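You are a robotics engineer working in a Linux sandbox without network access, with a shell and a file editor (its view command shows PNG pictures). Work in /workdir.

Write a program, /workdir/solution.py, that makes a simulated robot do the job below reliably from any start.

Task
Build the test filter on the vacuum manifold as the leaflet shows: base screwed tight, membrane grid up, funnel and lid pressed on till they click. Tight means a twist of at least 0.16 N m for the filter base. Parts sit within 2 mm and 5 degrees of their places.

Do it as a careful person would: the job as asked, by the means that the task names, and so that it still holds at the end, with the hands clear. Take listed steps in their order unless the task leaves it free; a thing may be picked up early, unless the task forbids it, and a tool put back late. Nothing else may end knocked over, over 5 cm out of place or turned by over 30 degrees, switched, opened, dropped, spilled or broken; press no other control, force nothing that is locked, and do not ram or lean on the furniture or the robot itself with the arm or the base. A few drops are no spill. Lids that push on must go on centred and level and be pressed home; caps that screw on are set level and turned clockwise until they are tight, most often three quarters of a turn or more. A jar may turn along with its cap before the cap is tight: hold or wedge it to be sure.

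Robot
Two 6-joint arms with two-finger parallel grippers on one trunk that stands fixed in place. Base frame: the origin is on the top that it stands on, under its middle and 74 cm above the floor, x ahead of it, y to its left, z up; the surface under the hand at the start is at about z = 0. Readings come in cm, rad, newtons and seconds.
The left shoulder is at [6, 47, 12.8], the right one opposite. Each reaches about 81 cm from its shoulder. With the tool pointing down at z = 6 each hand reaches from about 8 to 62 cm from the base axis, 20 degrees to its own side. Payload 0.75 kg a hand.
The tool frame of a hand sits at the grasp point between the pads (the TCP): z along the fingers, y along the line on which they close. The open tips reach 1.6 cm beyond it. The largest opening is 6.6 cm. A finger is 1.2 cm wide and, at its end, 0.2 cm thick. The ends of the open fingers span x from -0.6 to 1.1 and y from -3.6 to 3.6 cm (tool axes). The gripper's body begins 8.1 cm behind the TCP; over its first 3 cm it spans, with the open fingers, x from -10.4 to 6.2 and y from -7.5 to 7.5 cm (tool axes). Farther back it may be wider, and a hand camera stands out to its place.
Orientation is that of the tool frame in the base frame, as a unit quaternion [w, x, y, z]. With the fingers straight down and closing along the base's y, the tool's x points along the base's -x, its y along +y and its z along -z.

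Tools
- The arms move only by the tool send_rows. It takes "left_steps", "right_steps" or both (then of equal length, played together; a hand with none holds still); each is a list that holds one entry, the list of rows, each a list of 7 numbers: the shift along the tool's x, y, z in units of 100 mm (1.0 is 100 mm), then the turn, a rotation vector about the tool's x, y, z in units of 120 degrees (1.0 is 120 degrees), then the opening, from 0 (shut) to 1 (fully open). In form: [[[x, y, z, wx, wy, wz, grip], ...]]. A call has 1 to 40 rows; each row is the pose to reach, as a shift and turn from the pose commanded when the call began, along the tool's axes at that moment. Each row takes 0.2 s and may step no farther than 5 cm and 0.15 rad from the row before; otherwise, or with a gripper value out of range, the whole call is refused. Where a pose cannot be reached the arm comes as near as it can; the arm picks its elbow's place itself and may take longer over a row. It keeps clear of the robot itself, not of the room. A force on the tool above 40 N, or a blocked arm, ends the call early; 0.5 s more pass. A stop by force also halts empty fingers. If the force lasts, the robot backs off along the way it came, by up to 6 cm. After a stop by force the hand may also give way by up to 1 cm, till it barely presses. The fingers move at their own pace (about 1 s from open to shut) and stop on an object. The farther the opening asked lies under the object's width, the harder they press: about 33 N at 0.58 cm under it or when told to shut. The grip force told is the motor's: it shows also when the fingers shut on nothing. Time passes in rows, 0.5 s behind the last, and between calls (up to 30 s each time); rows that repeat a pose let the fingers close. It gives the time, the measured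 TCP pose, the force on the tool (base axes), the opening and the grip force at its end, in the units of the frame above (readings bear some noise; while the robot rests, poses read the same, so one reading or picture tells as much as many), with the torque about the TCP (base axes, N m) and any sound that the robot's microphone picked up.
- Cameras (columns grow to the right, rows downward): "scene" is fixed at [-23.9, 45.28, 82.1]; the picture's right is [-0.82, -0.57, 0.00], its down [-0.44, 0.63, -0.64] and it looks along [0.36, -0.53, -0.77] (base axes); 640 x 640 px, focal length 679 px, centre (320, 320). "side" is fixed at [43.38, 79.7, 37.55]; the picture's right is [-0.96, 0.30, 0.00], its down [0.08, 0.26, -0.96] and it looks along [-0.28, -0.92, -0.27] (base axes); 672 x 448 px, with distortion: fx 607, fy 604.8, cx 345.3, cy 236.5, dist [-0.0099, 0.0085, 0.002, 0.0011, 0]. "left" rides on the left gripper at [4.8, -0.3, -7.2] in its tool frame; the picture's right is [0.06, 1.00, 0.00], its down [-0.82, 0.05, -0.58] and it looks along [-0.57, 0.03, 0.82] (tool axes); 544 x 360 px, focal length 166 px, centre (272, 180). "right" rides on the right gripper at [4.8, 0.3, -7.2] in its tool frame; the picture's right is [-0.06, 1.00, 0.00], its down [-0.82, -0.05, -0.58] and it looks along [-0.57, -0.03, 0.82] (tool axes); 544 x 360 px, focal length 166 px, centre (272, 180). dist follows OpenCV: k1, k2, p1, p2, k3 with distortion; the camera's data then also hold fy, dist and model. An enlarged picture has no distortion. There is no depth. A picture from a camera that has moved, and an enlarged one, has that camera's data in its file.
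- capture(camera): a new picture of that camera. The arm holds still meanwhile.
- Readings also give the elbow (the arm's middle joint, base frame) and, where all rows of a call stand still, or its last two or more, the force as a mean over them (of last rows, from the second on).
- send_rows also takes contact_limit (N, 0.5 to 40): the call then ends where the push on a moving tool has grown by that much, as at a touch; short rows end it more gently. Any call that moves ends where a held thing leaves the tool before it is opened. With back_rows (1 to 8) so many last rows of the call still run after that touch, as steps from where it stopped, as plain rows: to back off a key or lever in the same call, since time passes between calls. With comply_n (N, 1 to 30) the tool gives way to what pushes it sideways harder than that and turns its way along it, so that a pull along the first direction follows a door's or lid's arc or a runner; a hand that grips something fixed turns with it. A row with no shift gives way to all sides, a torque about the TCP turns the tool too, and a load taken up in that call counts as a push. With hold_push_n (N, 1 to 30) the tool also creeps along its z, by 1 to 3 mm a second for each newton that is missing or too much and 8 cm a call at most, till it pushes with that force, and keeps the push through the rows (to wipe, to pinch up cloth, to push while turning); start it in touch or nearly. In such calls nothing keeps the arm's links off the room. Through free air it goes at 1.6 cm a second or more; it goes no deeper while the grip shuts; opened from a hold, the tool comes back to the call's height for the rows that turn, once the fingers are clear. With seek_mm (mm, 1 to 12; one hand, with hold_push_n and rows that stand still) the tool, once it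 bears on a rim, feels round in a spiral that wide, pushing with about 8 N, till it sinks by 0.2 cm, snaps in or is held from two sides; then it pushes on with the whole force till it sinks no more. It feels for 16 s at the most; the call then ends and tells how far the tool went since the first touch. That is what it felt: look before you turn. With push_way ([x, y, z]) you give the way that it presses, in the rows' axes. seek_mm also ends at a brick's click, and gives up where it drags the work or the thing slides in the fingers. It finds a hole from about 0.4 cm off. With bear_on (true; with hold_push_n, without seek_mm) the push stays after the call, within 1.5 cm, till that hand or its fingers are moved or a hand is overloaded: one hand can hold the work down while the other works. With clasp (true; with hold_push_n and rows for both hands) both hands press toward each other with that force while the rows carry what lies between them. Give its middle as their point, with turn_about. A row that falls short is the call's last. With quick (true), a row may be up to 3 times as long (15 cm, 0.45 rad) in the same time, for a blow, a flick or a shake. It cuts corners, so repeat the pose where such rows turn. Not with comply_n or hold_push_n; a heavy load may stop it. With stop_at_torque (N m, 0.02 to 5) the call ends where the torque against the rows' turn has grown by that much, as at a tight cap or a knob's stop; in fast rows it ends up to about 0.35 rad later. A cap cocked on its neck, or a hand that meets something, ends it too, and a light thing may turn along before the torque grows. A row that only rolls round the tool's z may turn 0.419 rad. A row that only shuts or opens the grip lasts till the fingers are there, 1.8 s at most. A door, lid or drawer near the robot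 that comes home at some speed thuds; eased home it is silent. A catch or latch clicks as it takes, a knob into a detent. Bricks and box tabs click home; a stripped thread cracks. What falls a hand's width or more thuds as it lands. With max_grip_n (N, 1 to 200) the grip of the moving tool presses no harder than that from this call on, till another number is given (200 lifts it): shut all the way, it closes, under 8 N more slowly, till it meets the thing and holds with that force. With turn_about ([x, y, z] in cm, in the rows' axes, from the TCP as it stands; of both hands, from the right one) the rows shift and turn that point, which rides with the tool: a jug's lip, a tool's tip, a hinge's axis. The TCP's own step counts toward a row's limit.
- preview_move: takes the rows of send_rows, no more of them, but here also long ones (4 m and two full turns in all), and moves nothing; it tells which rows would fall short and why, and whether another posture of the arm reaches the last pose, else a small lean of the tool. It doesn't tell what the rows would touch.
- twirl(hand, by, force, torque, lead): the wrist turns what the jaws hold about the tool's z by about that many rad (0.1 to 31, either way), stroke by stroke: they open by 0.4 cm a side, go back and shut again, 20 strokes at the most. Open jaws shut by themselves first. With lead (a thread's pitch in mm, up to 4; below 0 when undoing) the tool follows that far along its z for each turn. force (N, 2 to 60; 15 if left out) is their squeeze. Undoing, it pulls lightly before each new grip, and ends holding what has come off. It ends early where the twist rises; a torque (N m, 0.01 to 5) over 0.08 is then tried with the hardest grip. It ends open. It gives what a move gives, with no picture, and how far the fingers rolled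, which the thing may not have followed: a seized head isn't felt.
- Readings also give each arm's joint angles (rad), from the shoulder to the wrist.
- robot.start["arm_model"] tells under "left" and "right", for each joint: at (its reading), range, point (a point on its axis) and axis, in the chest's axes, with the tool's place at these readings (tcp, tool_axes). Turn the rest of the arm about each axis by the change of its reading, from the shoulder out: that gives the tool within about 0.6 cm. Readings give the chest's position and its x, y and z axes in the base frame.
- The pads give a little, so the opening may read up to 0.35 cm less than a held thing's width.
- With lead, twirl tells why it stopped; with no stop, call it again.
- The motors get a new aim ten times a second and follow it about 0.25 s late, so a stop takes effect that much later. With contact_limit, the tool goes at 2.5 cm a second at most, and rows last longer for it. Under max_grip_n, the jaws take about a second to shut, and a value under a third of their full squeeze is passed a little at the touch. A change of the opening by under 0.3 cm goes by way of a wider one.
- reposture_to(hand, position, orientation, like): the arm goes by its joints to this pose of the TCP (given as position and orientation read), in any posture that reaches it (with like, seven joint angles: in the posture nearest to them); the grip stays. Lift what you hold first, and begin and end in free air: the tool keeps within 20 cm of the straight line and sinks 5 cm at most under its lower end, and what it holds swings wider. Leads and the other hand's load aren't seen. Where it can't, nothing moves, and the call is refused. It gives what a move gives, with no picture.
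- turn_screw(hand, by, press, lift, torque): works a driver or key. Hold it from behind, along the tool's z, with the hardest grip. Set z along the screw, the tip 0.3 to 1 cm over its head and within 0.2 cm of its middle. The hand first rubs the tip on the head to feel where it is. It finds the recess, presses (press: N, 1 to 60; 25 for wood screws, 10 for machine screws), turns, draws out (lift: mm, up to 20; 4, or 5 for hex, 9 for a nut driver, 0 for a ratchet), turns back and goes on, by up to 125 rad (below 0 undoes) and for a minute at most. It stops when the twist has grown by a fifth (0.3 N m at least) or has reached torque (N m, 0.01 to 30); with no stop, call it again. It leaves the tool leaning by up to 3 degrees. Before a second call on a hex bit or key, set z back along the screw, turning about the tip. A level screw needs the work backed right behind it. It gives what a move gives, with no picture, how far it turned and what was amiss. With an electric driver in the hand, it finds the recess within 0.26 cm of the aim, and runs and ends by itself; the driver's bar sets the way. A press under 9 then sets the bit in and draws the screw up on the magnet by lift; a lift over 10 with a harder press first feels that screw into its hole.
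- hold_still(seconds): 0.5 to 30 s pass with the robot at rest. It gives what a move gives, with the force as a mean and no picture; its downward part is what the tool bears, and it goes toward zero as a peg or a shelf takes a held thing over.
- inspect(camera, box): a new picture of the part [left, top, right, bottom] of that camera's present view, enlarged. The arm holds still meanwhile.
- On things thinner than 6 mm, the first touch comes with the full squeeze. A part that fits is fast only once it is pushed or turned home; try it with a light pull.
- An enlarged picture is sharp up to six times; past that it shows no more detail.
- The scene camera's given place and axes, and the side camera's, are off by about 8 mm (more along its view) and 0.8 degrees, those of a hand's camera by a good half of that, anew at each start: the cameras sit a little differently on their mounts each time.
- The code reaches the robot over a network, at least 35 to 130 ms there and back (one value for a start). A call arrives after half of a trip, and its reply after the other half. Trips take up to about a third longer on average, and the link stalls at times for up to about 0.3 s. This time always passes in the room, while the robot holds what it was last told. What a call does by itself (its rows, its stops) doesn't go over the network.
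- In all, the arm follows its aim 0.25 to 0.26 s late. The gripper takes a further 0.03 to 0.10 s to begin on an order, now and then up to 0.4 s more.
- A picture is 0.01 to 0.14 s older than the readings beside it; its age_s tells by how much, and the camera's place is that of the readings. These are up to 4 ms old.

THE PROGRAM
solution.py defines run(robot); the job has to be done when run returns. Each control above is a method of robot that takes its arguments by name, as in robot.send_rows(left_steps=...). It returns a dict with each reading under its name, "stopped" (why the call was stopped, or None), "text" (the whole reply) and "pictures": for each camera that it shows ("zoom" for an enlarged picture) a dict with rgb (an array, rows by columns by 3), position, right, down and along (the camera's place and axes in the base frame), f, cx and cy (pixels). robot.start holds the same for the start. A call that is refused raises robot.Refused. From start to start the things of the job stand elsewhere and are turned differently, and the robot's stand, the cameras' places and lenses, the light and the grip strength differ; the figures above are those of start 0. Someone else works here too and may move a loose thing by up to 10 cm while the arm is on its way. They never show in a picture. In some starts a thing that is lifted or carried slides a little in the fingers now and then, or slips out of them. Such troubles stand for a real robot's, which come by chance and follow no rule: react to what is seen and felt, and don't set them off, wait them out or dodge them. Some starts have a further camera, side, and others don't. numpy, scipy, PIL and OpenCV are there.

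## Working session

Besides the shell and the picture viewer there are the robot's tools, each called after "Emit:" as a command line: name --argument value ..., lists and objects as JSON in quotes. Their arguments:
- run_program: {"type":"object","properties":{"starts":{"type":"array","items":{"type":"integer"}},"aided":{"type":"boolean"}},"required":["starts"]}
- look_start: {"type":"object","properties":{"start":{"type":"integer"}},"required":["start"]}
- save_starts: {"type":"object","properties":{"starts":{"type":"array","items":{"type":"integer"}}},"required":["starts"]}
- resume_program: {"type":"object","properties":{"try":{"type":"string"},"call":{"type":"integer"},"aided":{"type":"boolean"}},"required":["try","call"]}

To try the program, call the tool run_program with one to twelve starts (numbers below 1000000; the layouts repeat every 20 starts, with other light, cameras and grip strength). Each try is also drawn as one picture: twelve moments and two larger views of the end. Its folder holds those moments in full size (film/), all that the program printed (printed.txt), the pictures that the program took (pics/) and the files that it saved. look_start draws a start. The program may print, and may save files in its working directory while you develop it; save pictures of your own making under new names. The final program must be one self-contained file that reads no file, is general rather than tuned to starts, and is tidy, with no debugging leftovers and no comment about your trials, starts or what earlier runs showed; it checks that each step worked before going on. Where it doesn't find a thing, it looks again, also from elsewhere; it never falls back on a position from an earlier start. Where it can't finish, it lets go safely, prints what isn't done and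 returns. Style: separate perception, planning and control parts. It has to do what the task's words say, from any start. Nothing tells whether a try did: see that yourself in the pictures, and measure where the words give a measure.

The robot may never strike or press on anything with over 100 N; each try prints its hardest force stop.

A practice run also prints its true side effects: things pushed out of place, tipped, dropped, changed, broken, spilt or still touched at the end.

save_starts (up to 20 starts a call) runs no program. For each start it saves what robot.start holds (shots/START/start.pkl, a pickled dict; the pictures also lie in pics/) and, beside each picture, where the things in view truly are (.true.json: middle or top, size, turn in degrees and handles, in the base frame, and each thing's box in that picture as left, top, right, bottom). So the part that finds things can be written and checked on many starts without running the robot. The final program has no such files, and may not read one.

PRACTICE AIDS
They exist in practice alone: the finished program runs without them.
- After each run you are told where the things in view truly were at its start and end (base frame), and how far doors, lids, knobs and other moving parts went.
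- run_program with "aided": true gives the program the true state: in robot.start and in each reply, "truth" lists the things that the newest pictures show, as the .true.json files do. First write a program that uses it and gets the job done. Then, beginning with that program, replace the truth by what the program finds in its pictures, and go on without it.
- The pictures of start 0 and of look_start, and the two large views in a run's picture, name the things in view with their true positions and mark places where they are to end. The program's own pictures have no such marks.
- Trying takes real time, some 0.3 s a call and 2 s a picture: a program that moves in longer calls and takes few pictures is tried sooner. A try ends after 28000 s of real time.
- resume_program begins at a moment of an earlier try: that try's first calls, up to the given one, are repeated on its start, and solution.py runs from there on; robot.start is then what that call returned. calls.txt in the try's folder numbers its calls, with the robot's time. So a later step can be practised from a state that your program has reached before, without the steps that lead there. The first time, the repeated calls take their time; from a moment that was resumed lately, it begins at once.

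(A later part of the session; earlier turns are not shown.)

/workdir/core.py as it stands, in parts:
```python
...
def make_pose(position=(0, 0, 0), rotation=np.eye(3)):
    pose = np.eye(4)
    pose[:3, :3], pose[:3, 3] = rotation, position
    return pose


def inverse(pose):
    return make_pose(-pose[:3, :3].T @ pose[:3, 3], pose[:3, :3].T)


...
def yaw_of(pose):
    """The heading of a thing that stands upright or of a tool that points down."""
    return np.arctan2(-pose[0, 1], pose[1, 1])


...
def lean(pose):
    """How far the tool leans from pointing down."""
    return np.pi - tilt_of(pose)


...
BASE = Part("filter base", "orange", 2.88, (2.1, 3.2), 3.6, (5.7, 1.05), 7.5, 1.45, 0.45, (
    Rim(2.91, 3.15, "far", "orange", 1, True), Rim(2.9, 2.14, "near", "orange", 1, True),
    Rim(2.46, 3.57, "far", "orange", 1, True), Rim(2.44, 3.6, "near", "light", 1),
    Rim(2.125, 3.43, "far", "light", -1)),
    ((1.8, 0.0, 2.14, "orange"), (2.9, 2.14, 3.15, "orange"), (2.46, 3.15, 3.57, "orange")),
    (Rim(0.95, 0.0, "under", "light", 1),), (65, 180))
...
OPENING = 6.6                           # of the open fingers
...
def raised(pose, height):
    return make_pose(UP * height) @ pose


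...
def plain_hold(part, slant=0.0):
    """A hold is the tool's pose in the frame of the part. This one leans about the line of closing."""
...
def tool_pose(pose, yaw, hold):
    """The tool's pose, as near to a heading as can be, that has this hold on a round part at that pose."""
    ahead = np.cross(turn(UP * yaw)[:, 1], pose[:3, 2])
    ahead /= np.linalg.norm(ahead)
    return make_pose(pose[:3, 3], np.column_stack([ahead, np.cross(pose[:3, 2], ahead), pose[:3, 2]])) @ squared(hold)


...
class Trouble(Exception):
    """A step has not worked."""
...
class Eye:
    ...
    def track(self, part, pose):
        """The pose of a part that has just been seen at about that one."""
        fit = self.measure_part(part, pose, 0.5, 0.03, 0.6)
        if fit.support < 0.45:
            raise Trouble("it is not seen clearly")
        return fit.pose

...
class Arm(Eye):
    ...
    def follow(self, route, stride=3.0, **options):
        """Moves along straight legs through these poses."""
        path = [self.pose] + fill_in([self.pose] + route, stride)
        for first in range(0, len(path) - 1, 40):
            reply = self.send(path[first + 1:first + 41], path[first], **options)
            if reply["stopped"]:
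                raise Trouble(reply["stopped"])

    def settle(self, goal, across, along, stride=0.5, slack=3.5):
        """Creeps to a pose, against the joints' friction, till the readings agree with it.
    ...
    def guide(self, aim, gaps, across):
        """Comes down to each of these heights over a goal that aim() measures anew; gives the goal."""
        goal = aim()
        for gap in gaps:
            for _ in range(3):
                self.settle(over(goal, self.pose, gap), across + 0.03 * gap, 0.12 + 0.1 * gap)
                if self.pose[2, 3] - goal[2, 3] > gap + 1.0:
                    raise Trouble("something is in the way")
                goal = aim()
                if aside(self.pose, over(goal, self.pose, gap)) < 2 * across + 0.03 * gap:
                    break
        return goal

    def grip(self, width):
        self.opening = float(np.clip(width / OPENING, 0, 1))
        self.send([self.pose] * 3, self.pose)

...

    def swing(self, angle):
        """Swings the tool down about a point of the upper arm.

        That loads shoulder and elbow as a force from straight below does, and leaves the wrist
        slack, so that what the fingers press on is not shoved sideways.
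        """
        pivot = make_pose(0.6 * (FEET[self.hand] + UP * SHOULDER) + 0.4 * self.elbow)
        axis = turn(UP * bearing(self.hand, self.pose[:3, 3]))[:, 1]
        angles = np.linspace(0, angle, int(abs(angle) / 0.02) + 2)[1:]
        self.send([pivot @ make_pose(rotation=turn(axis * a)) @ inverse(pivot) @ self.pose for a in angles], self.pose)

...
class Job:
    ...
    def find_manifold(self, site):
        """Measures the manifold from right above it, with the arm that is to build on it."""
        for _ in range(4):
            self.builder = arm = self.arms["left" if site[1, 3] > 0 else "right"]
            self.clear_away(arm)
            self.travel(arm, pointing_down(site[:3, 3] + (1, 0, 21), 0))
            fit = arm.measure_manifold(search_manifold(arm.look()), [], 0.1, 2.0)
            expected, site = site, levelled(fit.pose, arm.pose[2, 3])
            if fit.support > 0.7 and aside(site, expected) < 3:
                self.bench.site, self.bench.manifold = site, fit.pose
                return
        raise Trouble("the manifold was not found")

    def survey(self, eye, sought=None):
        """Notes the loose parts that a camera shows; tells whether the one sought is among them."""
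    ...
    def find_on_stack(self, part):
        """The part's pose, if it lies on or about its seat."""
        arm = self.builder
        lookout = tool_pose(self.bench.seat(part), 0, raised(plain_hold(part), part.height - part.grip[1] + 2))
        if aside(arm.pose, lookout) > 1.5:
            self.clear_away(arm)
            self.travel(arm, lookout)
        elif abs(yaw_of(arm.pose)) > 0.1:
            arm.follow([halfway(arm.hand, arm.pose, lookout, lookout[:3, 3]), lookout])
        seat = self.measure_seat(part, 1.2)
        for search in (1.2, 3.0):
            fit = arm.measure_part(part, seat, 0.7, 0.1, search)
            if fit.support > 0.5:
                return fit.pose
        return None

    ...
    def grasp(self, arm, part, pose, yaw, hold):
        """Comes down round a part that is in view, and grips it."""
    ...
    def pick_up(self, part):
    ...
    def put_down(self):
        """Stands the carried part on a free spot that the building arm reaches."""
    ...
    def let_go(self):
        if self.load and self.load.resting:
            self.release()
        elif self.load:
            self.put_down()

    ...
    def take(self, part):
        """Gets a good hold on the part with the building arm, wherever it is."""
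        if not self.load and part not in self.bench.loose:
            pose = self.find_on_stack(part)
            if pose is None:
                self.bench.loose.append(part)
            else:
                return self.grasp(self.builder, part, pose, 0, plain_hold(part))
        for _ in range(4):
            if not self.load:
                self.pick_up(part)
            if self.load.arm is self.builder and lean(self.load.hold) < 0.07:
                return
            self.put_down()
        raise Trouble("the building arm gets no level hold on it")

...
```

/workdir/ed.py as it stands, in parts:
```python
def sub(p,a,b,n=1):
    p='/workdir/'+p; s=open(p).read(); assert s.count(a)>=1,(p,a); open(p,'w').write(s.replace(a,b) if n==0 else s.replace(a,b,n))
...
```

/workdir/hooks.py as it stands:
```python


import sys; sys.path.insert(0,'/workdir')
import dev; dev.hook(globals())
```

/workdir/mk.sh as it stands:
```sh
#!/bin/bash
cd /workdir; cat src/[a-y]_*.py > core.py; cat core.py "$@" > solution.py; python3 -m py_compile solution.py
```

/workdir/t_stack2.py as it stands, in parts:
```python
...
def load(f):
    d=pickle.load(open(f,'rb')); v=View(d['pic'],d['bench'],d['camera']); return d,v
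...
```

View /workdir/tmp/m.png

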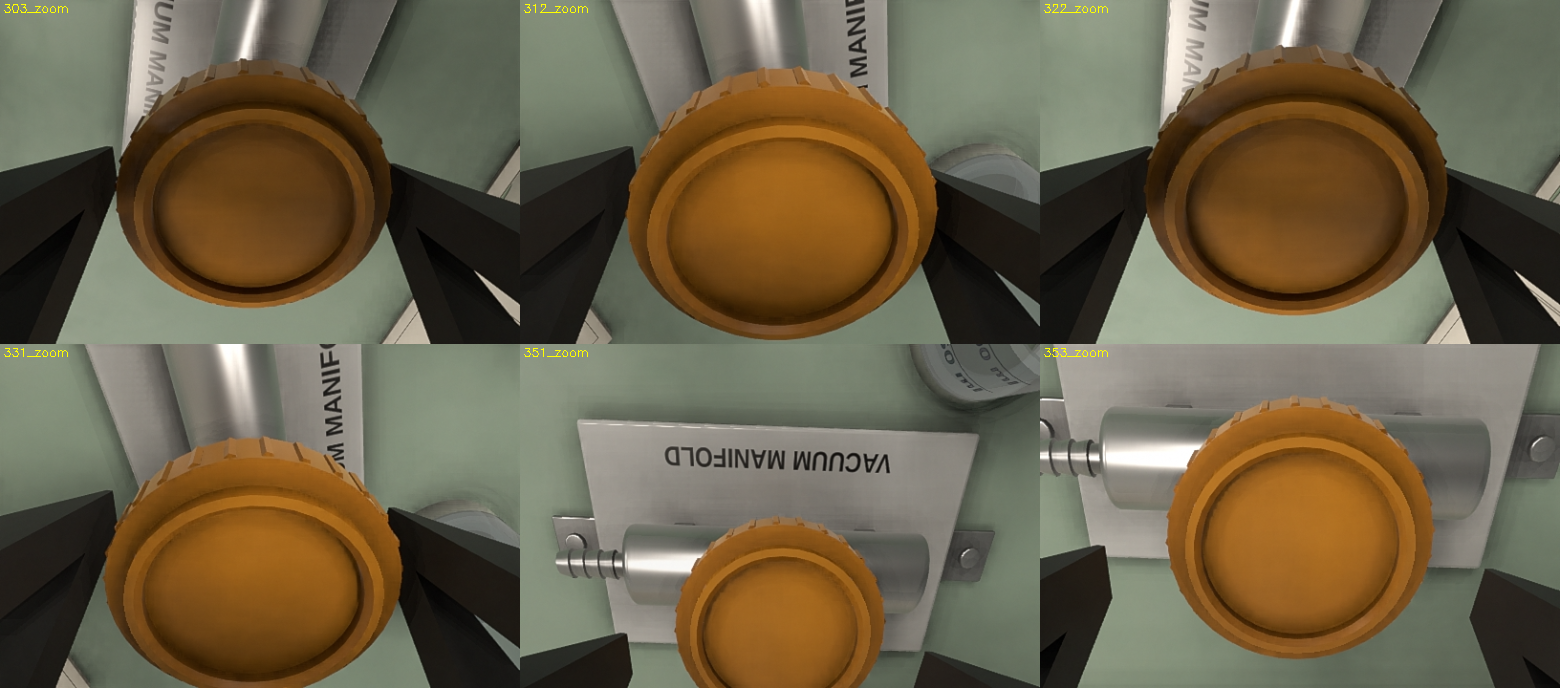

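```bash
cd /workdir; cat ed.py; python3 - <<'E'
from ed import *
sub(G,'''        if not self.load and part not in self.bench.loose:
            pose = self.find_on_stack(part)
            if pose is None:
                self.bench.loose.append(part)
            else:
                return self.grasp(self.builder, part, pose, 0, plain_hold(part))
        for _ in range(4):
            if not self.load:
                self.pick_up(part)
            if self.load.arm is self.builder and lean(self.load.hold) < 0.07:
                return
            self.put_down()
''','''        for _ in range(4):
            if not self.load and part not in self.bench.loose:
                pose = self.find_on_stack(part)
                if pose is not None:
                    return self.grasp(self.builder, part, pose, 0, plain_hold(part))
                self.bench.loose.append(part)
            if not self.load:
                self.pick_up(part)
            if self.load.arm is self.builder and lean(self.load.hold) < 0.07:
                return
            self.let_go()
''')
sub(G,'''        arm = self.builder
        arm.grip(OPENING)
        for _ in range(5):
            pose = make_pose(arm.track(BASE, self.load.pose)[:3, 3], self.bench.manifold[:3, :3])
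            arm.settle(tool_pose(pose, yaw_of(arm.pose), plain_hold(BASE)), 0.12, 0.3)
''','''        load, arm = self.load, self.builder
        arm.grip(OPENING)
        for _ in range(5):
            pose = make_pose(arm.track(BASE, load.pose)[:3, 3], self.bench.manifold[:3, :3])
            arm.settle(tool_pose(pose, yaw_of(arm.pose), plain_hold(BASE)), 0.12, 0.3)
            load.hold = inverse(pose) @ arm.pose
''')
sub(G,'''            raise Trouble("something is in the way")
        bench.loose.append(part)
''','''            raise Trouble("something is in the way")
        arm.ease_off()
        bench.loose.append(part)
''')
sub(F,'''    def swing(self, angle):''','''    def ease_off(self):
        """Takes the push off what the tool bears on."""
        for _ in range(3):
            if self.force[2] > 7:
                self.follow([raised(self.pose, 0.3)])

    def swing(self, angle):''')
E
./mk.sh hooks.py
```

```text
def sub(p,a,b,n=1):
    p='/workdir/'+p; s=open(p).read(); assert s.count(a)>=1,(p,a); open(p,'w').write(s.replace(a,b) if n==0 else s.replace(a,b,n))
def between(p,a,b,new):
    p='/workdir/'+p; s=open(p).read(); i=s.index(a); j=s.index(b,i) if b else len(s); open(p,'w').write(s[:i]+new+s[j:])
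A,B,C,D,E,F,G=['src/'+x+'.py' for x in 'a_base b_shapes c_view d_fit e_plan f_arm g_job'.split()]
```

Emit:
run_program --starts '[222,223,224,225,226,227,228,229,230,231,232,233]' --aided true

```text
start 222: the program ran to its end; ended at 706 s after 745 calls; force stops 0; side effects: none; picture: runs/042_start222/film.png
truly, at the start (base frame, cm): support disc middle [20.0, 6.1, 0.5], turned 104.0 degrees; membrane ring middle [8.5, 22.5, 0.5], turned 56.0 degrees; filter base middle [17.5, 21.3, 1.8], turned 28.0 degrees; filter funnel middle [7.7, -12.4, 3.8], turned -51.0 degrees; vented lid middle [22.4, -9.0, 1.3], turned 22.0 degrees
truly, at the end (base frame, cm): support disc middle [12.0, 5.0, 11.2], turned -97.0 degrees; membrane ring middle [12.0, 5.0, 11.6], turned 95.0 degrees; filter base middle [12.0, 5.0, 9.3], turned 94.0 degrees; filter funnel middle [12.0, 5.0, 14.5], turned 7.0 degrees; vented lid middle [12.0, 5.0, 18.8], turned 92.0 degrees
The filter is built.

start 223: the program ran to its end; ended at 659 s after 741 calls; force stops 0; side effects: none; picture: runs/042_start223/film.png
truly, at the start (base frame, cm): support disc middle [30.8, 11.8, 0.5], turned 0.0 degrees; membrane ring middle [12.6, -25.7, 0.5], turned 63.0 degrees; filter base middle [29.6, -10.3, 1.8], turned -116.0 degrees; filter funnel middle [9.5, 32.3, 3.8], turned 40.0 degrees; vented lid middle [0.6, 20.4, 1.3], turned -17.0 degrees; leaflet middle [48.9, -1.4, 13.3], turned -89.0 degrees
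truly, at the end (base frame, cm): support disc middle [18.0, 5.0, 11.2], turned 54.0 degrees; membrane ring middle [18.0, 5.0, 11.6], turned 127.0 degrees; filter base middle [18.0, 5.0, 9.3], turned -46.0 degrees; filter funnel middle [18.0, 5.0, 14.5], turned 114.0 degrees; vented lid middle [18.0, 5.0, 18.8], turned 84.0 degrees
The filter is built.

start 224: the program ran to its end; ended at 598 s after 655 calls; force stops 0; side effects: none; picture: runs/042_start224/film.png
truly, at the start (base frame, cm): support disc middle [24.1, 39.6, 0.5], turned -73.0 degrees; membrane ring middle [5.7, -9.3, 0.5], turned 128.0 degrees; filter base middle [20.1, -17.1, 1.8], turned -146.0 degrees; filter funnel middle [9.1, 12.6, 3.8], turned 50.0 degrees; vented lid middle [16.2, 28.8, 1.3], turned 50.0 degrees
truly, at the end (base frame, cm): support disc middle [18.0, 5.0, 11.2], turned -55.0 degrees; membrane ring middle [18.0, 5.0, 11.6], turned -126.0 degrees; filter base middle [18.0, 5.0, 9.3], turned 93.0 degrees; filter funnel middle [18.0, 5.0, 14.5], turned 135.0 degrees; vented lid middle [18.0, 5.0, 18.8], turned 108.0 degrees
The filter is built.

start 225: the program ran to its end; ended at 823 s after 991 calls; force stops 0; side effects: none; picture: runs/042_start225/film.png
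truly, at the start (base frame, cm): support disc middle [1.5, 8.7, 0.5], turned -96.0 degrees; membrane ring middle [25.8, -7.9, 0.5], turned -130.0 degrees; filter base middle [15.4, -15.4, 1.8], turned 73.0 degrees; filter funnel middle [3.7, -11.6, 3.8], turned -136.0 degrees; vented lid middle [24.7, 19.9, 1.3], turned 10.0 degrees; leaflet middle [47.2, -3.9, 13.3], turned -96.0 degrees
truly, at the end (base frame, cm): support disc middle [18.0, 5.0, 11.2], turned -30.0 degrees; membrane ring middle [18.0, 5.0, 11.6], turned -60.0 degrees; filter base middle [18.0, 5.0, 9.3], turned 128.0 degrees; filter funnel middle [18.0, 5.0, 14.5], turned -114.0 degrees; vented lid middle [18.0, 5.0, 18.8], turned 59.0 degrees
filter funnel: it is not seen clearly
The filter is built.

start 226: the program ran to its end; ended at 611 s after 707 calls; force stops 0; side effects: none; picture: runs/042_start226/film.png
truly, at the start (base frame, cm): support disc middle [7.4, 10.0, 0.5], turned -177.0 degrees; membrane ring middle [11.3, -23.1, 0.5], turned -93.0 degrees; filter base middle [10.8, -7.4, 1.8], turned 85.0 degrees; filter funnel middle [15.4, 16.0, 3.8], turned -48.0 degrees; vented lid middle [35.7, 10.1, 1.3], turned 85.0 degrees; leaflet middle [43.6, -18.9, 13.3], turned -91.0 degrees
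truly, at the end (base frame, cm): support disc middle [18.0, -5.0, 11.2], turned 108.0 degrees; membrane ring middle [17.9, -5.0, 11.6], turned 173.0 degrees; filter base middle [18.0, -5.0, 9.3], turned 102.0 degrees; filter funnel middle [18.0, -5.0, 14.5], turned -142.0 degrees; vented lid middle [18.0, -5.0, 18.8], turned -4.0 degrees; leaflet middle [43.6, -18.9, 13.3], turned -91.0 degrees
The filter is built.

start 227: the program ran to its end; ended at 760 s after 876 calls; force stops 0; side effects: none; picture: runs/042_start227/film.png
truly, at the start (base frame, cm): support disc middle [15.5, -33.2, 0.5], turned 70.0 degrees; membrane ring middle [30.1, 22.3, 0.5], turned 76.0 degrees; filter base middle [20.6, 4.8, 1.8], turned 36.0 degrees; filter funnel middle [28.2, -21.6, 3.8], turned -65.0 degrees; vented lid middle [30.2, -8.7, 1.3], turned 12.0 degrees
truly, at the end (base frame, cm): support disc middle [12.0, 5.0, 11.2], turned -28.0 degrees; membrane ring middle [12.0, 5.0, 11.6], turned 122.0 degrees; filter base middle [12.0, 5.0, 9.3], turned 56.0 degrees; filter funnel middle [12.0, 5.0, 14.5], turned 20.0 degrees; vented lid middle [12.0, 5.0, 18.8], turned 84.0 degrees
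filter base: it is not seen clearly
The filter is built.

start 228: the program ran to its end; ended at 596 s after 661 calls; force stops 0; side effects: none; picture: runs/042_start228/film.png
truly, at the start (base frame, cm): support disc middle [7.1, -10.0, 0.5], turned 51.0 degrees; membrane ring middle [18.5, -21.1, 0.5], turned 75.0 degrees; filter base middle [29.5, -31.5, 1.8], turned -149.0 degrees; filter funnel middle [22.0, 22.3, 3.8], turned 17.0 degrees; vented lid middle [9.5, 14.9, 1.3], turned -28.0 degrees; leaflet middle [39.1, 2.0, 13.3], turned -88.0 degrees
truly, at the end (base frame, cm): support disc middle [18.0, -5.0, 11.2], turned -21.0 degrees; membrane ring middle [18.0, -5.1, 11.6], turned 12.0 degrees; filter base middle [18.0, -5.0, 9.3], turned -167.0 degrees; filter funnel middle [18.0, -5.0, 14.5], turned -101.0 degrees; vented lid middle [18.0, -5.0, 18.8], turned -131.0 degrees
The filter is built.

start 229: the program ran to its end; ended at 842 s after 887 calls; force stops 0; side effects: none; picture: runs/042_start229/film.png
truly, at the start (base frame, cm): support disc middle [9.4, -5.5, 0.5], turned -36.0 degrees; membrane ring middle [10.2, -17.2, 0.5], turned 62.0 degrees; filter base middle [2.4, -29.6, 1.8], turned -68.0 degrees; filter funnel middle [16.0, 29.9, 3.8], turned 58.0 degrees; vented lid middle [9.9, 5.3, 1.3], turned -101.0 degrees; leaflet middle [42.8, -15.9, 13.3], turned -90.0 degrees
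truly, at the end (base frame, cm): support disc middle [18.0, -5.0, 11.2], turned -155.0 degrees; membrane ring middle [18.0, -5.0, 11.6], turned 41.0 degrees; filter base middle [18.0, -5.0, 9.3], turned -179.0 degrees; filter funnel middle [18.0, -5.0, 14.5], turned -2.0 degrees; vented lid middle [18.0, -5.0, 18.8], turned 99.0 degrees; leaflet middle [42.8, -15.9, 13.3], turned -90.0 degrees
support disc: the left arm has no clear route
The filter is built.

start 230: the program ran to its end; ended at 759 s after 791 calls; force stops 0; side effects: none; picture: runs/042_start230/film.png
truly, at the start (base frame, cm): support disc middle [33.7, 19.5, 0.5], turned -33.0 degrees; membrane ring middle [9.7, -0.1, 0.5], turned 153.0 degrees; filter base middle [3.1, -20.1, 1.8], turned 33.0 degrees; filter funnel middle [20.8, 19.4, 3.8], turned -125.0 degrees; vented lid middle [10.7, 18.4, 1.3], turned 45.0 degrees; leaflet middle [38.5, -11.5, 13.3], turned -104.0 degrees
truly, at the end (base frame, cm): support disc middle [18.0, -5.0, 11.2], turned 156.0 degrees; membrane ring middle [18.0, -5.0, 11.6], turned 144.0 degrees; filter base middle [18.0, -5.0, 9.3], turned -57.0 degrees; filter funnel middle [18.0, -5.0, 14.5], turned 121.0 degrees; vented lid middle [18.0, -5.0, 18.8], turned -82.0 degrees; leaflet middle [38.5, -11.5, 13.3], turned -104.0 degrees
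vented lid: it is not seen clearly
The filter is built.

start 231: the program ran to its end; ended at 772 s after 824 calls; force stops 0; side effects: none; picture: runs/042_start231/film.png
truly, at the start (base frame, cm): support disc middle [2.9, 24.9, 0.5], turned -144.0 degrees; membrane ring middle [15.5, -18.4, 0.5], turned -47.0 degrees; filter base middle [33.1, -4.1, 1.8], turned 162.0 degrees; filter funnel middle [3.4, 12.0, 3.8], turned 160.0 degrees; vented lid middle [17.8, 36.9, 1.3], turned 104.0 degrees
truly, at the end (base frame, cm): support disc middle [18.0, 5.0, 11.2], turned -44.0 degrees; membrane ring middle [18.0, 5.0, 11.6], turned -32.0 degrees; filter base middle [18.0, 5.0, 9.3], turned -125.0 degrees; filter funnel middle [18.0, 5.0, 14.5], turned -133.0 degrees; vented lid middle [18.0, 5.0, 18.8], turned 150.0 degrees
membrane ring: it is not where it was seen
The filter is built.

start 232: the program ran to its end; ended at 567 s after 655 calls; force stops 0; side effects: none; picture: runs/042_start232/film.png
truly, at the start (base frame, cm): support disc middle [31.0, 9.1, 0.5], turned 149.0 degrees; membrane ring middle [25.3, 23.0, 0.5], turned -76.0 degrees; filter base middle [22.5, 13.5, 1.8], turned 134.0 degrees; filter funnel middle [16.4, -8.6, 3.8], turned 64.0 degrees; vented lid middle [14.3, -21.5, 1.3], turned -28.0 degrees
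truly, at the end (base frame, cm): support disc middle [12.0, 5.0, 11.2], turned -168.0 degrees; membrane ring middle [12.0, 5.0, 11.6], turned -25.0 degrees; filter base middle [12.0, 5.0, 9.3], turned 160.0 degrees; filter funnel middle [12.0, 5.0, 14.5], turned 123.0 degrees; vented lid middle [12.0, 5.0, 18.8], turned 31.0 degrees
support disc: it is not seen clearly
The filter is built.

start 233: the program ran to its end; ended at 568 s after 649 calls; force stops 0; side effects: none; picture: runs/042_start233/film.png
truly, at the start (base frame, cm): support disc middle [7.8, 7.1, 0.5], turned 143.0 degrees; membrane ring middle [28.8, 4.2, 0.5], turned -121.0 degrees; filter base middle [14.0, -9.1, 1.8], turned -40.0 degrees; filter funnel middle [26.6, 22.9, 3.8], turned -30.0 degrees; vented lid middle [19.3, 41.7, 1.3], turned -4.0 degrees
truly, at the end (base frame, cm): support disc middle [18.0, 5.0, 11.2], turned -38.0 degrees; membrane ring middle [18.0, 5.0, 11.6], turned -81.0 degrees; filter base middle [18.0, 5.0, 9.3], turned 86.0 degrees; filter funnel middle [18.0, 5.0, 14.5], turned 20.0 degrees; vented lid middle [18.0, 5.0, 18.8], turned 10.0 degrees
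The filter is built.
```

```bash
cd /workdir; n=$(grep -an "has no clear route" runs/042_start229/log.txt | head -1 | cut -d: -f1); sed -n "1,$((n+60))p" runs/042_start229/log.txt | tail -n 140 | grep -av "      \. \|_identify\|settle" | cut -c1-190 | uniq -c -f1 | head -70
python3 - <<'E'
import re,glob,numpy as np
rows=[]
for f in sorted(glob.glob('runs/042_*/log.txt')):
    L=open(f,errors='ignore').read().split('\n'); mode=None
    for i,l in enumerate(L):
        if l.endswith('put_down'): mode='pd'
        if l.endswith('] release') and mode=='pd':
            mode=None
            prev=[x for x in L[i-8:i] if '      . ' in x]
            nxt=L[i+1]
            g=lambda s:[list(map(float,x.split(','))) for x in re.findall(r'\[(-?[\d.]+, -?[\d.]+, -?[\d.]+)\]',s)]
            try:
                a=g(prev[-1]); b=g(nxt); a2=g(prev[-2])
                rows.append((a2[1][2],a[1][2],b[0][2]-a[0][2],b[1][2],np.hypot(b[0][0]-a[0][0],b[0][1]-a[0][1])))
            except Exception as e: pass
R=np.array(rows); print(len(R)); np.set_printoptions(precision=2,suppress=True)
for p in (0,5,25,50,75,95,100): print(p,np.percentile(R,p,axis=0))
E
```

```text
      1 [297] over right [ 9.5  -4.38  0.06] None 8 calls
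      1 [302] over left [ 9.5  -4.38  0.06] yaw -176 lean 10 4 calls
      1 [307] seen left True 5 {'disc': [9.9, -6.3], 'ring': [9.6, -18.0], 'lid': [11.4, 4.3], 'funnel': [16.5, 29.8]}
      1 [308] grasp
      1 [310]    f074_disc_track sup 0.86 n 64 pos [ 9.66 -6.38 -0.14] d [-0.22 -0.04 -0.01] tilt [ 0.4 -2.4] T[9.4, -5.5] z0.0 tilt0 yaw-36.0
      1 [317]    f075_disc_track sup 0.81 n 60 pos [ 9.54 -6.44 -0.14] d [-0.12 -0.06  0.01] tilt [ 0.6 -2.8] T[9.4, -5.5] z0.0 tilt0 yaw-36.0
      1 [321]    f076_disc_track sup 0.78 n 58 pos [ 9.54 -6.45 -0.14] d [-0.01 -0.    0.  ] tilt [ 0.6 -2.6] T[9.4, -5.5] z0.0 tilt0 yaw-36.0
      1 [325]    f077_disc_track sup 0.85 n 63 pos [ 9.45 -6.47 -0.11] d [-0.09 -0.03  0.03] tilt [ 1.  -2.9] T[9.4, -5.5] z0.0 tilt0 yaw-36.0
      1 [333]    f078_disc_measure_hold sup 0.95 n 54 pos [ 9.45 -6.5   1.67] d [ 0.01 -0.19  0.08] tilt [ 1.9 -3.2] T[9.4, -5.6] z1.7 tilt1 yaw-36.0
      1 [333]    hold [-0.07  0.04  2.09] [9.4 0.2] 4.04
      1 [333] put_down
      1 [335] over left [ 8. -8.  0.] yaw -118 lean 9 2 calls
      1 [351] release
      1 [365] seen scene False 8 {'ring': [9.6, -18.0], 'lid': [10.6, 5.2], 'funnel': [16.5, 29.8], 'disc': [8.1, -7.8]}
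      1 [366] !!! go_over the left arm has no clear route
      1 [366] recover
      1 [378] seen left True 4 {'ring': [10.4, -18.1], 'lid': [10.6, 5.2], 'funnel': [16.5, 29.8], 'disc': [8.7, -7.9]}
      1 [378] ===== support disc T[7.9, -7.2] z0.0 tilt0 yaw22.0
      1 [384] seen scene True 6 {'ring': [10.4, -18.1], 'lid': [10.6, 5.2], 'funnel': [16.5, 29.8], 'disc': [8.8, -7.6]}
      1 [389] over right [ 8.82 -7.58 -1.6 ] yaw -19 lean 0 4 calls
      1 [394] seen right True 5 {'ring': [10.5, -16.3], 'lid': [9.6, 6.2], 'funnel': [16.5, 29.8], 'disc': [7.9, -6.3]}
      1 [396] preview short: row 14 (row 14: the arm would meet the robot's body; short by 1.7 cm an
      1 [397] preview short: row 5, 6 (row 5: the arm would meet the robot's body; short by 0.4 cm a
      1 [398] preview short: row 7, 8 (row 7: the arm would meet the robot's body; short by 1.7 cm a
      1 [400] over right [ 7.87 -6.33 -0.14] yaw 177 lean 0 5 calls
      1 [405] seen right True 5 {'ring': [10.0, -15.8], 'lid': [9.1, 6.4], 'funnel': [16.5, 29.8], 'disc': [7.3, -5.9]}
      1 [406] grasp
      1 [408]    f102_disc_track sup 0.91 n 67 pos [ 7.18 -6.   -0.23] d [-0.15 -0.09 -0.04] tilt [ 0.5 -1.2] T[7.9, -7.2] z0.0 tilt0 yaw22.0
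      1 [414]    f103_disc_track sup 0.85 n 63 pos [ 7.13 -5.99 -0.2 ] d [-0.05  0.01  0.03] tilt [ 1.  -1.2] T[7.9, -7.2] z0.0 tilt0 yaw22.0
      1 [420]    f104_disc_track sup 0.91 n 67 pos [ 7.15 -5.99 -0.19] d [ 0.02 -0.    0.02] tilt [ 1.  -1.5] T[7.9, -7.2] z0.0 tilt0 yaw22.0
26
0 [ 7.1   2.3  -0.62 -0.9   0.  ]
5 [ 7.3   2.67 -0.33 -0.35  0.  ]
25 [ 7.95  3.9  -0.2   1.05  0.03]
50 [ 9.1   5.   -0.1   1.9   0.11]
75 [11.05  6.02 -0.05  3.2   0.25]
95 [13.5   6.95  0.01  5.7   0.53]
100 [17.1   8.5   0.03  8.3   0.71]
```

Emit:
run_program --starts '[234,235,236,237,238,239,245,246,249,250,251,258]' --aided true

```text
start 234: the program ran to its end; ended at 753 s after 827 calls; force stops 0; side effects: none; picture: runs/043_start234/film.png
truly, at the start (base frame, cm): support disc middle [10.3, 6.3, 0.5], turned 103.0 degrees; membrane ring middle [18.9, -41.1, 0.5], turned -3.0 degrees; filter base middle [25.1, -23.9, 1.8], turned -106.0 degrees; filter funnel middle [11.9, 24.0, 3.8], turned -71.0 degrees; vented lid middle [22.7, 10.4, 1.3], turned -148.0 degrees; leaflet middle [46.3, -11.5, 13.3], turned -87.0 degrees
truly, at the end (base frame, cm): support disc middle [18.0, -5.0, 11.2], turned -11.0 degrees; membrane ring middle [18.0, -5.0, 11.6], turned -23.0 degrees; filter base middle [18.0, -5.0, 9.3], turned -150.0 degrees; filter funnel middle [18.0, -5.0, 14.5], turned -120.0 degrees; vented lid middle [18.0, -5.0, 18.8], turned 154.0 degrees; leaflet middle [46.3, -11.5, 13.3], turned -87.0 degrees
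The filter is built.

start 235: the program ran to its end; ended at 852 s after 879 calls; force stops 0; side effects: none; picture: runs/043_start235/film.png
truly, at the start (base frame, cm): support disc middle [19.9, 12.5, 0.5], turned 85.0 degrees; membrane ring middle [9.0, -8.5, 0.5], turned -27.0 degrees; filter base middle [17.2, -22.3, 1.8], turned 120.0 degrees; filter funnel middle [0.5, 29.7, 3.8], turned -40.0 degrees; vented lid middle [8.9, 12.8, 1.3], turned -94.0 degrees; leaflet middle [43.3, 6.9, 13.3], turned -79.0 degrees
truly, at the end (base frame, cm): support disc middle [18.0, -5.0, 11.2], turned 99.0 degrees; membrane ring middle [18.0, -5.0, 11.6], turned -12.0 degrees; filter base middle [18.0, -5.0, 9.3], turned 34.0 degrees; filter funnel middle [18.0, -5.0, 14.5], turned -84.0 degrees; vented lid middle [18.0, -5.0, 18.8], turned -83.0 degrees
The filter is built.

start 236: the program ran to its end; ended at 594 s after 676 calls; force stops 0; side effects: none; picture: runs/043_start236/film.png
truly, at the start (base frame, cm): support disc middle [28.0, 10.9, 0.5], turned 34.0 degrees; membrane ring middle [18.6, -24.1, 0.5], turned 106.0 degrees; filter base middle [27.0, -33.6, 1.8], turned 145.0 degrees; filter funnel middle [7.0, -11.0, 3.8], turned -91.0 degrees; vented lid middle [11.2, 9.9, 1.3], turned 48.0 degrees; leaflet middle [43.9, -14.9, 13.3], turned -86.0 degrees
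truly, at the end (base frame, cm): support disc middle [18.0, -5.0, 11.2], turned 24.0 degrees; membrane ring middle [18.0, -5.0, 11.6], turned 42.0 degrees; filter base middle [18.0, -5.0, 9.3], turned 73.0 degrees; filter funnel middle [18.0, -5.0, 14.5], turned -166.0 degrees; vented lid middle [18.0, -5.0, 18.8], turned -2.0 degrees; leaflet middle [44.0, -14.9, 13.3], turned -87.0 degrees
filter base: it is not seen clearly
The filter is built.

start 237: the program ran to its end; ended at 692 s after 796 calls; force stops 0; side effects: none; picture: runs/043_start237/film.png
truly, at the start (base frame, cm): support disc middle [26.0, 5.1, 0.5], turned -139.0 degrees; membrane ring middle [24.0, 13.5, 0.5], turned -40.0 degrees; filter base middle [4.7, 12.4, 1.8], turned 89.0 degrees; filter funnel middle [20.2, -19.2, 3.8], turned -136.0 degrees; vented lid middle [20.2, -8.8, 1.3], turned 90.0 degrees
truly, at the end (base frame, cm): support disc middle [12.0, 5.0, 11.2], turned -75.0 degrees; membrane ring middle [12.0, 5.0, 11.6], turned 25.0 degrees; filter base middle [12.0, 5.0, 9.3], turned 116.0 degrees; filter funnel middle [12.0, 5.0, 14.5], turned -69.0 degrees; vented lid middle [12.0, 5.0, 18.8], turned 150.0 degrees
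The filter is built.

start 238: the program ran to its end; ended at 911 s after 958 calls; force stops 0; side effects: none; picture: runs/043_start238/film.png
truly, at the start (base frame, cm): support disc middle [9.2, -0.7, 0.5], turned 115.0 degrees; membrane ring middle [14.5, -35.0, 0.5], turned -112.0 degrees; filter base middle [2.3, -14.4, 1.8], turned -175.0 degrees; filter funnel middle [13.9, 19.0, 3.8], turned -79.0 degrees; vented lid middle [35.8, 28.6, 1.3], turned -179.0 degrees; leaflet middle [36.4, -1.8, 13.3], turned -99.0 degrees
truly, at the end (base frame, cm): support disc middle [18.0, -5.1, 11.2], turned -33.0 degrees; membrane ring middle [18.0, -5.0, 11.6], turned -169.0 degrees; filter base middle [18.0, -5.0, 9.3], turned 122.0 degrees; filter funnel middle [18.0, -5.0, 14.5], turned 177.0 degrees; vented lid middle [18.0, -5.0, 18.8], turned -8.0 degrees
The filter is built.

start 239: the program ran to its end; ended at 806 s after 894 calls; force stops 0; side effects: none; picture: runs/043_start239/film.png
truly, at the start (base frame, cm): support disc middle [5.0, -14.6, 0.5], turned 107.0 degrees; membrane ring middle [24.3, 10.7, 0.5], turned -101.0 degrees; filter base middle [15.3, 12.8, 1.8], turned -94.0 degrees; filter funnel middle [23.4, -4.0, 3.8], turned 62.0 degrees; vented lid middle [30.6, -34.7, 1.3], turned 159.0 degrees
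truly, at the end (base frame, cm): support disc middle [12.0, -5.0, 11.2], turned -89.0 degrees; membrane ring middle [12.0, -5.0, 11.6], turned 177.0 degrees; filter base middle [12.0, -5.0, 9.3], turned 26.0 degrees; filter funnel middle [12.0, -5.0, 14.5], turned 8.0 degrees; vented lid middle [12.0, -5.0, 18.8], turned 123.0 degrees
filter base: it is not seen clearly
The filter is built.

start 245: the program ran to its end; ended at 863 s after 969 calls; force stops 0; side effects: none; picture: runs/043_start245/film.png
truly, at the start (base frame, cm): support disc middle [1.5, 8.7, 0.5], turned -96.0 degrees; membrane ring middle [25.8, -7.9, 0.5], turned -130.0 degrees; filter base middle [15.4, -15.4, 1.8], turned 73.0 degrees; filter funnel middle [3.7, -11.6, 3.8], turned -136.0 degrees; vented lid middle [24.7, 19.9, 1.3], turned 10.0 degrees; leaflet middle [47.2, -3.9, 13.3], turned -96.0 degrees
truly, at the end (base frame, cm): support disc middle [18.0, 5.0, 11.2], turned -30.0 degrees; membrane ring middle [18.0, 5.0, 11.6], turned -66.0 degrees; filter base middle [18.0, 5.0, 9.3], turned 133.0 degrees; filter funnel middle [18.0, 5.0, 14.5], turned -89.0 degrees; vented lid middle [18.0, 5.0, 18.8], turned 67.0 degrees
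The filter is built.

start 246: the program ran to its end; ended at 935 s after 1040 calls; force stops 0; side effects: none; picture: runs/043_start246/film.png
truly, at the start (base frame, cm): support disc middle [7.4, 10.0, 0.5], turned -177.0 degrees; membrane ring middle [11.3, -23.1, 0.5], turned -93.0 degrees; filter base middle [10.8, -7.4, 1.8], turned 85.0 degrees; filter funnel middle [15.4, 16.0, 3.8], turned -48.0 degrees; vented lid middle [35.7, 10.1, 1.3], turned 85.0 degrees; leaflet middle [43.6, -18.9, 13.3], turned -91.0 degrees
truly, at the end (base frame, cm): support disc middle [18.0, -5.0, 11.2], turned 126.0 degrees; membrane ring middle [18.0, -5.0, 11.6], turned 162.0 degrees; filter base middle [18.0, -5.0, 9.3], turned 98.0 degrees; filter funnel middle [18.0, -5.0, 14.5], turned -25.0 degrees; vented lid middle [18.0, -5.0, 18.8], turned -6.0 degrees; leaflet middle [43.6, -18.9, 13.3], turned -91.0 degrees
support disc: stopped in row 1 (right hand): the held thing left the tool; the commanded pose is now the measured one
support disc: the fingers have missed it
filter funnel: stopped in row 10 (right hand): the held thing left the tool; the commanded pose is now the measured one
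filter funnel: it is not seen clearly
The filter is built.

start 249: the program ran to its end; ended at 801 s after 840 calls; force stops 0; side effects: none; picture: runs/043_start249/film.png
truly, at the start (base frame, cm): support disc middle [9.4, -5.5, 0.5], turned -36.0 degrees; membrane ring middle [10.2, -17.2, 0.5], turned 62.0 degrees; filter base middle [2.4, -29.6, 1.8], turned -68.0 degrees; filter funnel middle [16.0, 29.9, 3.8], turned 58.0 degrees; vented lid middle [9.9, 5.3, 1.3], turned -101.0 degrees; leaflet middle [42.8, -15.9, 13.3], turned -90.0 degrees
truly, at the end (base frame, cm): support disc middle [18.0, -5.0, 11.2], turned -171.0 degrees; membrane ring middle [18.0, -5.0, 11.6], turned 39.0 degrees; filter base middle [18.0, -5.0, 9.3], turned -164.0 degrees; filter funnel middle [18.0, -5.0, 14.5], turned -7.0 degrees; vented lid middle [18.0, -5.0, 18.8], turned 144.0 degrees; leaflet middle [42.8, -15.9, 13.3], turned -90.0 degrees
The filter is built.

start 250: the program ran to its end; ended at 829 s after 968 calls; force stops 0; side effects: none; picture: runs/043_start250/film.png
truly, at the start (base frame, cm): support disc middle [33.7, 19.5, 0.5], turned -33.0 degrees; membrane ring middle [9.7, -0.1, 0.5], turned 153.0 degrees; filter base middle [3.1, -20.1, 1.8], turned 33.0 degrees; filter funnel middle [20.8, 19.4, 3.8], turned -125.0 degrees; vented lid middle [10.7, 18.4, 1.3], turned 45.0 degrees; leaflet middle [38.5, -11.5, 13.3], turned -104.0 degrees
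truly, at the end (base frame, cm): support disc middle [18.0, -5.0, 11.2], turned 152.0 degrees; membrane ring middle [18.0, -5.0, 11.6], turned 8.0 degrees; filter base middle [18.0, -5.0, 9.3], turned -64.0 degrees; filter funnel middle [18.0, -5.0, 14.5], turned 108.0 degrees; vented lid middle [18.0, -5.0, 18.8], turned -62.0 degrees; leaflet middle [38.5, -11.5, 13.3], turned -104.0 degrees
filter funnel: it is not seen clearly
The filter is built.

start 251: the program ran to its end; ended at 730 s after 791 calls; force stops 0; side effects: none; picture: runs/043_start251/film.png
truly, at the start (base frame, cm): support disc middle [2.9, 24.9, 0.5], turned -144.0 degrees; membrane ring middle [15.5, -18.4, 0.5], turned -47.0 degrees; filter base middle [33.1, -4.1, 1.8], turned 162.0 degrees; filter funnel middle [3.4, 12.0, 3.8], turned 160.0 degrees; vented lid middle [17.8, 36.9, 1.3], turned 104.0 degrees; leaflet middle [50.1, 8.3, 13.3], turned -88.0 degrees
truly, at the end (base frame, cm): support disc middle [18.0, 5.0, 11.2], turned -44.0 degrees; membrane ring middle [18.0, 5.0, 11.6], turned 8.0 degrees; filter base middle [18.0, 5.0, 9.3], turned -125.0 degrees; filter funnel middle [18.0, 5.0, 14.5], turned -133.0 degrees; vented lid middle [18.0, 5.0, 18.8], turned 152.0 degrees
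filter base: it is not seen clearly
The filter is built.

start 258: the program ran to its end; ended at 786 s after 900 calls; force stops 0; side effects: none; picture: runs/043_start258/film.png
truly, at the start (base frame, cm): support disc middle [9.2, -0.7, 0.5], turned 115.0 degrees; membrane ring middle [14.6, -35.0, 0.5], turned -112.0 degrees; filter base middle [2.3, -14.4, 1.8], turned -175.0 degrees; filter funnel middle [13.9, 19.0, 3.8], turned -79.0 degrees; vented lid middle [35.7, 28.7, 1.3], turned -179.0 degrees; leaflet middle [36.4, -1.8, 13.3], turned -99.0 degrees
truly, at the end (base frame, cm): support disc middle [18.0, -5.0, 11.2], turned 1.0 degrees; membrane ring middle [18.0, -5.0, 11.6], turned -168.0 degrees; filter base middle [18.0, -5.0, 9.3], turned 121.0 degrees; filter funnel middle [18.0, -5.0, 14.5], turned 177.0 degrees; vented lid middle [18.0, -5.0, 18.8], turned 115.0 degrees
support disc: it is not seen clearly
The filter is built.
```

```bash
cd /workdir; W=190 ./lg runs/043_start236 "over |SITE" | head -24; echo; W=190 ./lg runs/043_start246 "over |_any" | sed -n 8,50p
```

```text
[35] SITE [17.75 -4.33] [17.19 -3.56] shift [-1.05  0.07]
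[35] ===== filter base T[27.0, -33.6] z0.0 tilt0 yaw145.0
[44] over right [ 26.79 -32.82  -0.04] yaw 34 lean 0 2 calls
[52] !!! grasp it is not seen clearly
[66] ===== filter base T[17.5, -31.9] z0.0 tilt0 yaw137.0
[75] over right [ 17.37 -31.13  -0.03] yaw 69 lean 0 2 calls
[228] CALL  {'stop_at_torque': 0.22} STOP stopped in row 24 (right hand): the torque grew by the amount asked; the commanded pose is now the measured one  [17.75, -4.5, 10.64] [0.3, 0.2, 2.7
[238] CALL  {'stop_at_torque': 0.22} STOP stopped in row 3 (right hand): the torque grew by the amount asked; the commanded pose is now the measured one  [17.6, -4.23, 10.61] [0.0, 2.3, 0.6]
[260] PLACED [ 0.03 -0.06  0.04] [0.  0.2] snaps 0 T[18.0, -5.0] z7.5 tilt0 yaw73.0
[260] ===== support disc T[28.0, 10.9] z0.0 tilt0 yaw34.0
[270] over left [27.77 11.34 -0.08] yaw -59 lean 0 4 calls
[292] put_down
[294] over left [29.  0.  0.] yaw -34 lean 1 2 calls
[328] over right [29.2   1.64 -0.01] yaw 35 lean 0 4 calls
[388] PLACED [0.01 0.03 0.04] [0.2 0.7] snaps 0 T[18.0, -5.0] z10.7 tilt0 yaw24.0
[388] ===== membrane ring T[18.6, -24.1] z0.0 tilt0 yaw106.0
[394] over right [ 18.44 -23.38  -0.05] yaw 62 lean 0 2 calls
[456] PLACED [-0.02  0.04 -0.04] [0.  0.8] snaps 0 T[18.0, -5.0] z11.1 tilt0 yaw41.0
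[456] ===== filter funnel T[7.0, -11.0] z0.0 tilt0 yaw-91.0
[463] over right [  6.85 -10.27   0.02] yaw 74 lean 0 2 calls
[529] CALL  {'hold_push_n': 3}  ['heard: snap'] [17.76, -4.55, 16.93] [3.2, 11.3, 4.2] [-0.81, -0.09, 0.01] 5.59
[544] PLACED [-0.01 -0.    0.04] [ 0.1 -0.1] snaps 1 T[18.0, -5.0] z10.7 tilt0 yaw-166.0
[544] ===== vented lid T[11.2, 9.9] z0.0 tilt0 yaw48.0
[551] over left [11.01 10.4   0.07] yaw -97 lean 0 4 calls

[319] CALL   STOP stopped in row 1 (right hand): the held thing left the tool; the commanded pose is now the measured one  [18.76, -5.08, 13.86] [1.5, 3.8, 1.4] [-0.27, -0.02, 0.03] 0.0
[319] !!! settle stopped in row 1 (right hand): the held thing left the tool; the commanded pose is now the measured one
[320] CALL   STOP stopped in row 1 (right hand): the held thing left the tool; the commanded pose is now the measured one  [18.77, -5.08, 13.85] [0.6, 3.6, 1.5] [-0.23, 0.01, -0.02] 0.0
[333] ===== support disc T[18.0, -5.0] z10.7 tilt0 yaw125.0
[335] PLACED [-0.04  0.02  0.09] [0.4 0.3] snaps 0 T[18.0, -5.0] z10.7 tilt0 yaw125.0
[349] !!! grasp the fingers have missed it
[362] ===== support disc T[18.0, -5.0] z10.7 tilt0 yaw125.0
[364] PLACED [-0.03  0.01  0.08] [0.2 0.5] snaps 0 T[18.0, -5.0] z10.7 tilt0 yaw125.0
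[410] PLACED [0.02 0.01 0.06] [0.1 0.5] snaps 0 T[18.0, -5.0] z10.7 tilt0 yaw126.0
[410] ===== membrane ring T[11.3, -23.1] z0.0 tilt0 yaw-93.0
[417] over right [ 11.79 -23.53  -0.5 ] yaw 106 lean 0 2 calls
[488] PLACED [-0.07  0.04 -0.04] [-0.3  1.1] snaps 0 T[17.9, -5.1] z11.1 tilt0 yaw162.0
[488] ===== filter funnel T[15.4, 16.0] z0.0 tilt0 yaw-48.0
[491]    f124_funnel_any sup 0.78 n 204 mid [15.87 15.36  3.98] tilt 1 T[15.4, 16.0] z0.0 tilt0 yaw-48.0
[497] over left [15.92 15.38 -0.  ] yaw -73 lean 0 4 calls
[525] put_down
[527] over left [9. 6. 0.] yaw -101 lean 1 2 calls
[559]    f133_funnel_any sup 0.72 n 187 mid [9.72 5.47 4.  ] tilt 1 T[9.2, 6.0] z0.0 tilt0 yaw-76.0
[564] over right [ 9.78  5.45 -0.01] yaw 86 lean 0 4 calls
[607] CALL   STOP stopped in row 10 (right hand): the held thing left the tool; the commanded pose is now the measured one  [11.0, 4.06, 20.07] [-1.5, -15.9, -6.2] [-0.23, 0.09, -0.03] 0.0
[607] !!! set_on stopped in row 10 (right hand): the held thing left the tool; the commanded pose is now the measured one
[619]    f144_funnel_any sup 0.12 n 17 mid [-6.9  12.55  2.95] tilt 90 T[21.0, 13.1] z-1.0 tilt90 yaw81.0
[621]    f146_funnel_any sup 0.12 n 22 mid [-5.36  3.75  2.76] tilt 93 T[21.0, 13.1] z-1.0 tilt90 yaw81.0
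[623]    f148_funnel_any sup 0.12 n 18 mid [-6.15 14.71  2.94] tilt 89 T[21.0, 13.1] z-1.0 tilt90 yaw81.0
[625]    f150_funnel_any sup 1.00 n 151 mid [22.64 11.34  2.98] tilt 89 T[21.0, 13.1] z-1.0 tilt90 yaw81.0
[625] ===== filter funnel T[21.0, 13.1] z-1.0 tilt90 yaw81.0
[629]    f153_funnel_any sup 0.90 n 167 mid [21.52 12.5   3.01] tilt 91 T[21.0, 13.1] z-1.0 tilt90 yaw81.0
[632] over left [17.82 13.1   3.07] None 2 calls
[635] over left [17.82 13.1   3.07] yaw -11 lean 50 2 calls
[639]    f156_funnel_any sup 0.99 n 179 mid [21.02 12.78  2.89] tilt 90 T[21.0, 13.1] z-1.0 tilt90 yaw81.0
[666] put_down
[668] over left [ 8. -6.  0.] yaw -103 lean 50 2 calls
[701]    f163_funnel_any sup 0.33 n 87 mid [ 8.   -6.57  3.76] tilt 1 T[7.5, -6.1] z0.0 tilt0 yaw45.0
[706] over right [ 7.99 -6.    0.14] yaw -3 lean 0 4 calls
[711] !!! grasp it is not seen clearly
[724] ===== filter funnel T[1.3, -10.4] z0.0 tilt0 yaw45.0
[728]    f169_funnel_any sup 0.40 n 106 mid [  1.86 -10.83   3.66] tilt 1 T[1.3, -10.4] z0.0 tilt0 yaw45.0
[731] over right [  2.   -10.29   0.05] yaw 66 lean 0 2 calls
[794] CALL  {'hold_push_n': 3}  ['heard: snap'] [18.67, -5.13, 16.67] [1.7, 4.2, 12.1] [-0.44, 0.11, 0.03] 5.65
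[811] PLACED [ 0.01 -0.02  0.06] [-0. -0.] snaps 1 T[18.0, -5.0] z10.7 tilt0 yaw-25.0
[811] ===== vented lid T[35.7, 10.1] z0.0 tilt0 yaw85.0
[818] over left [36.38  9.35 -0.45] yaw -96 lean 0 4 calls
[840] put_down
```

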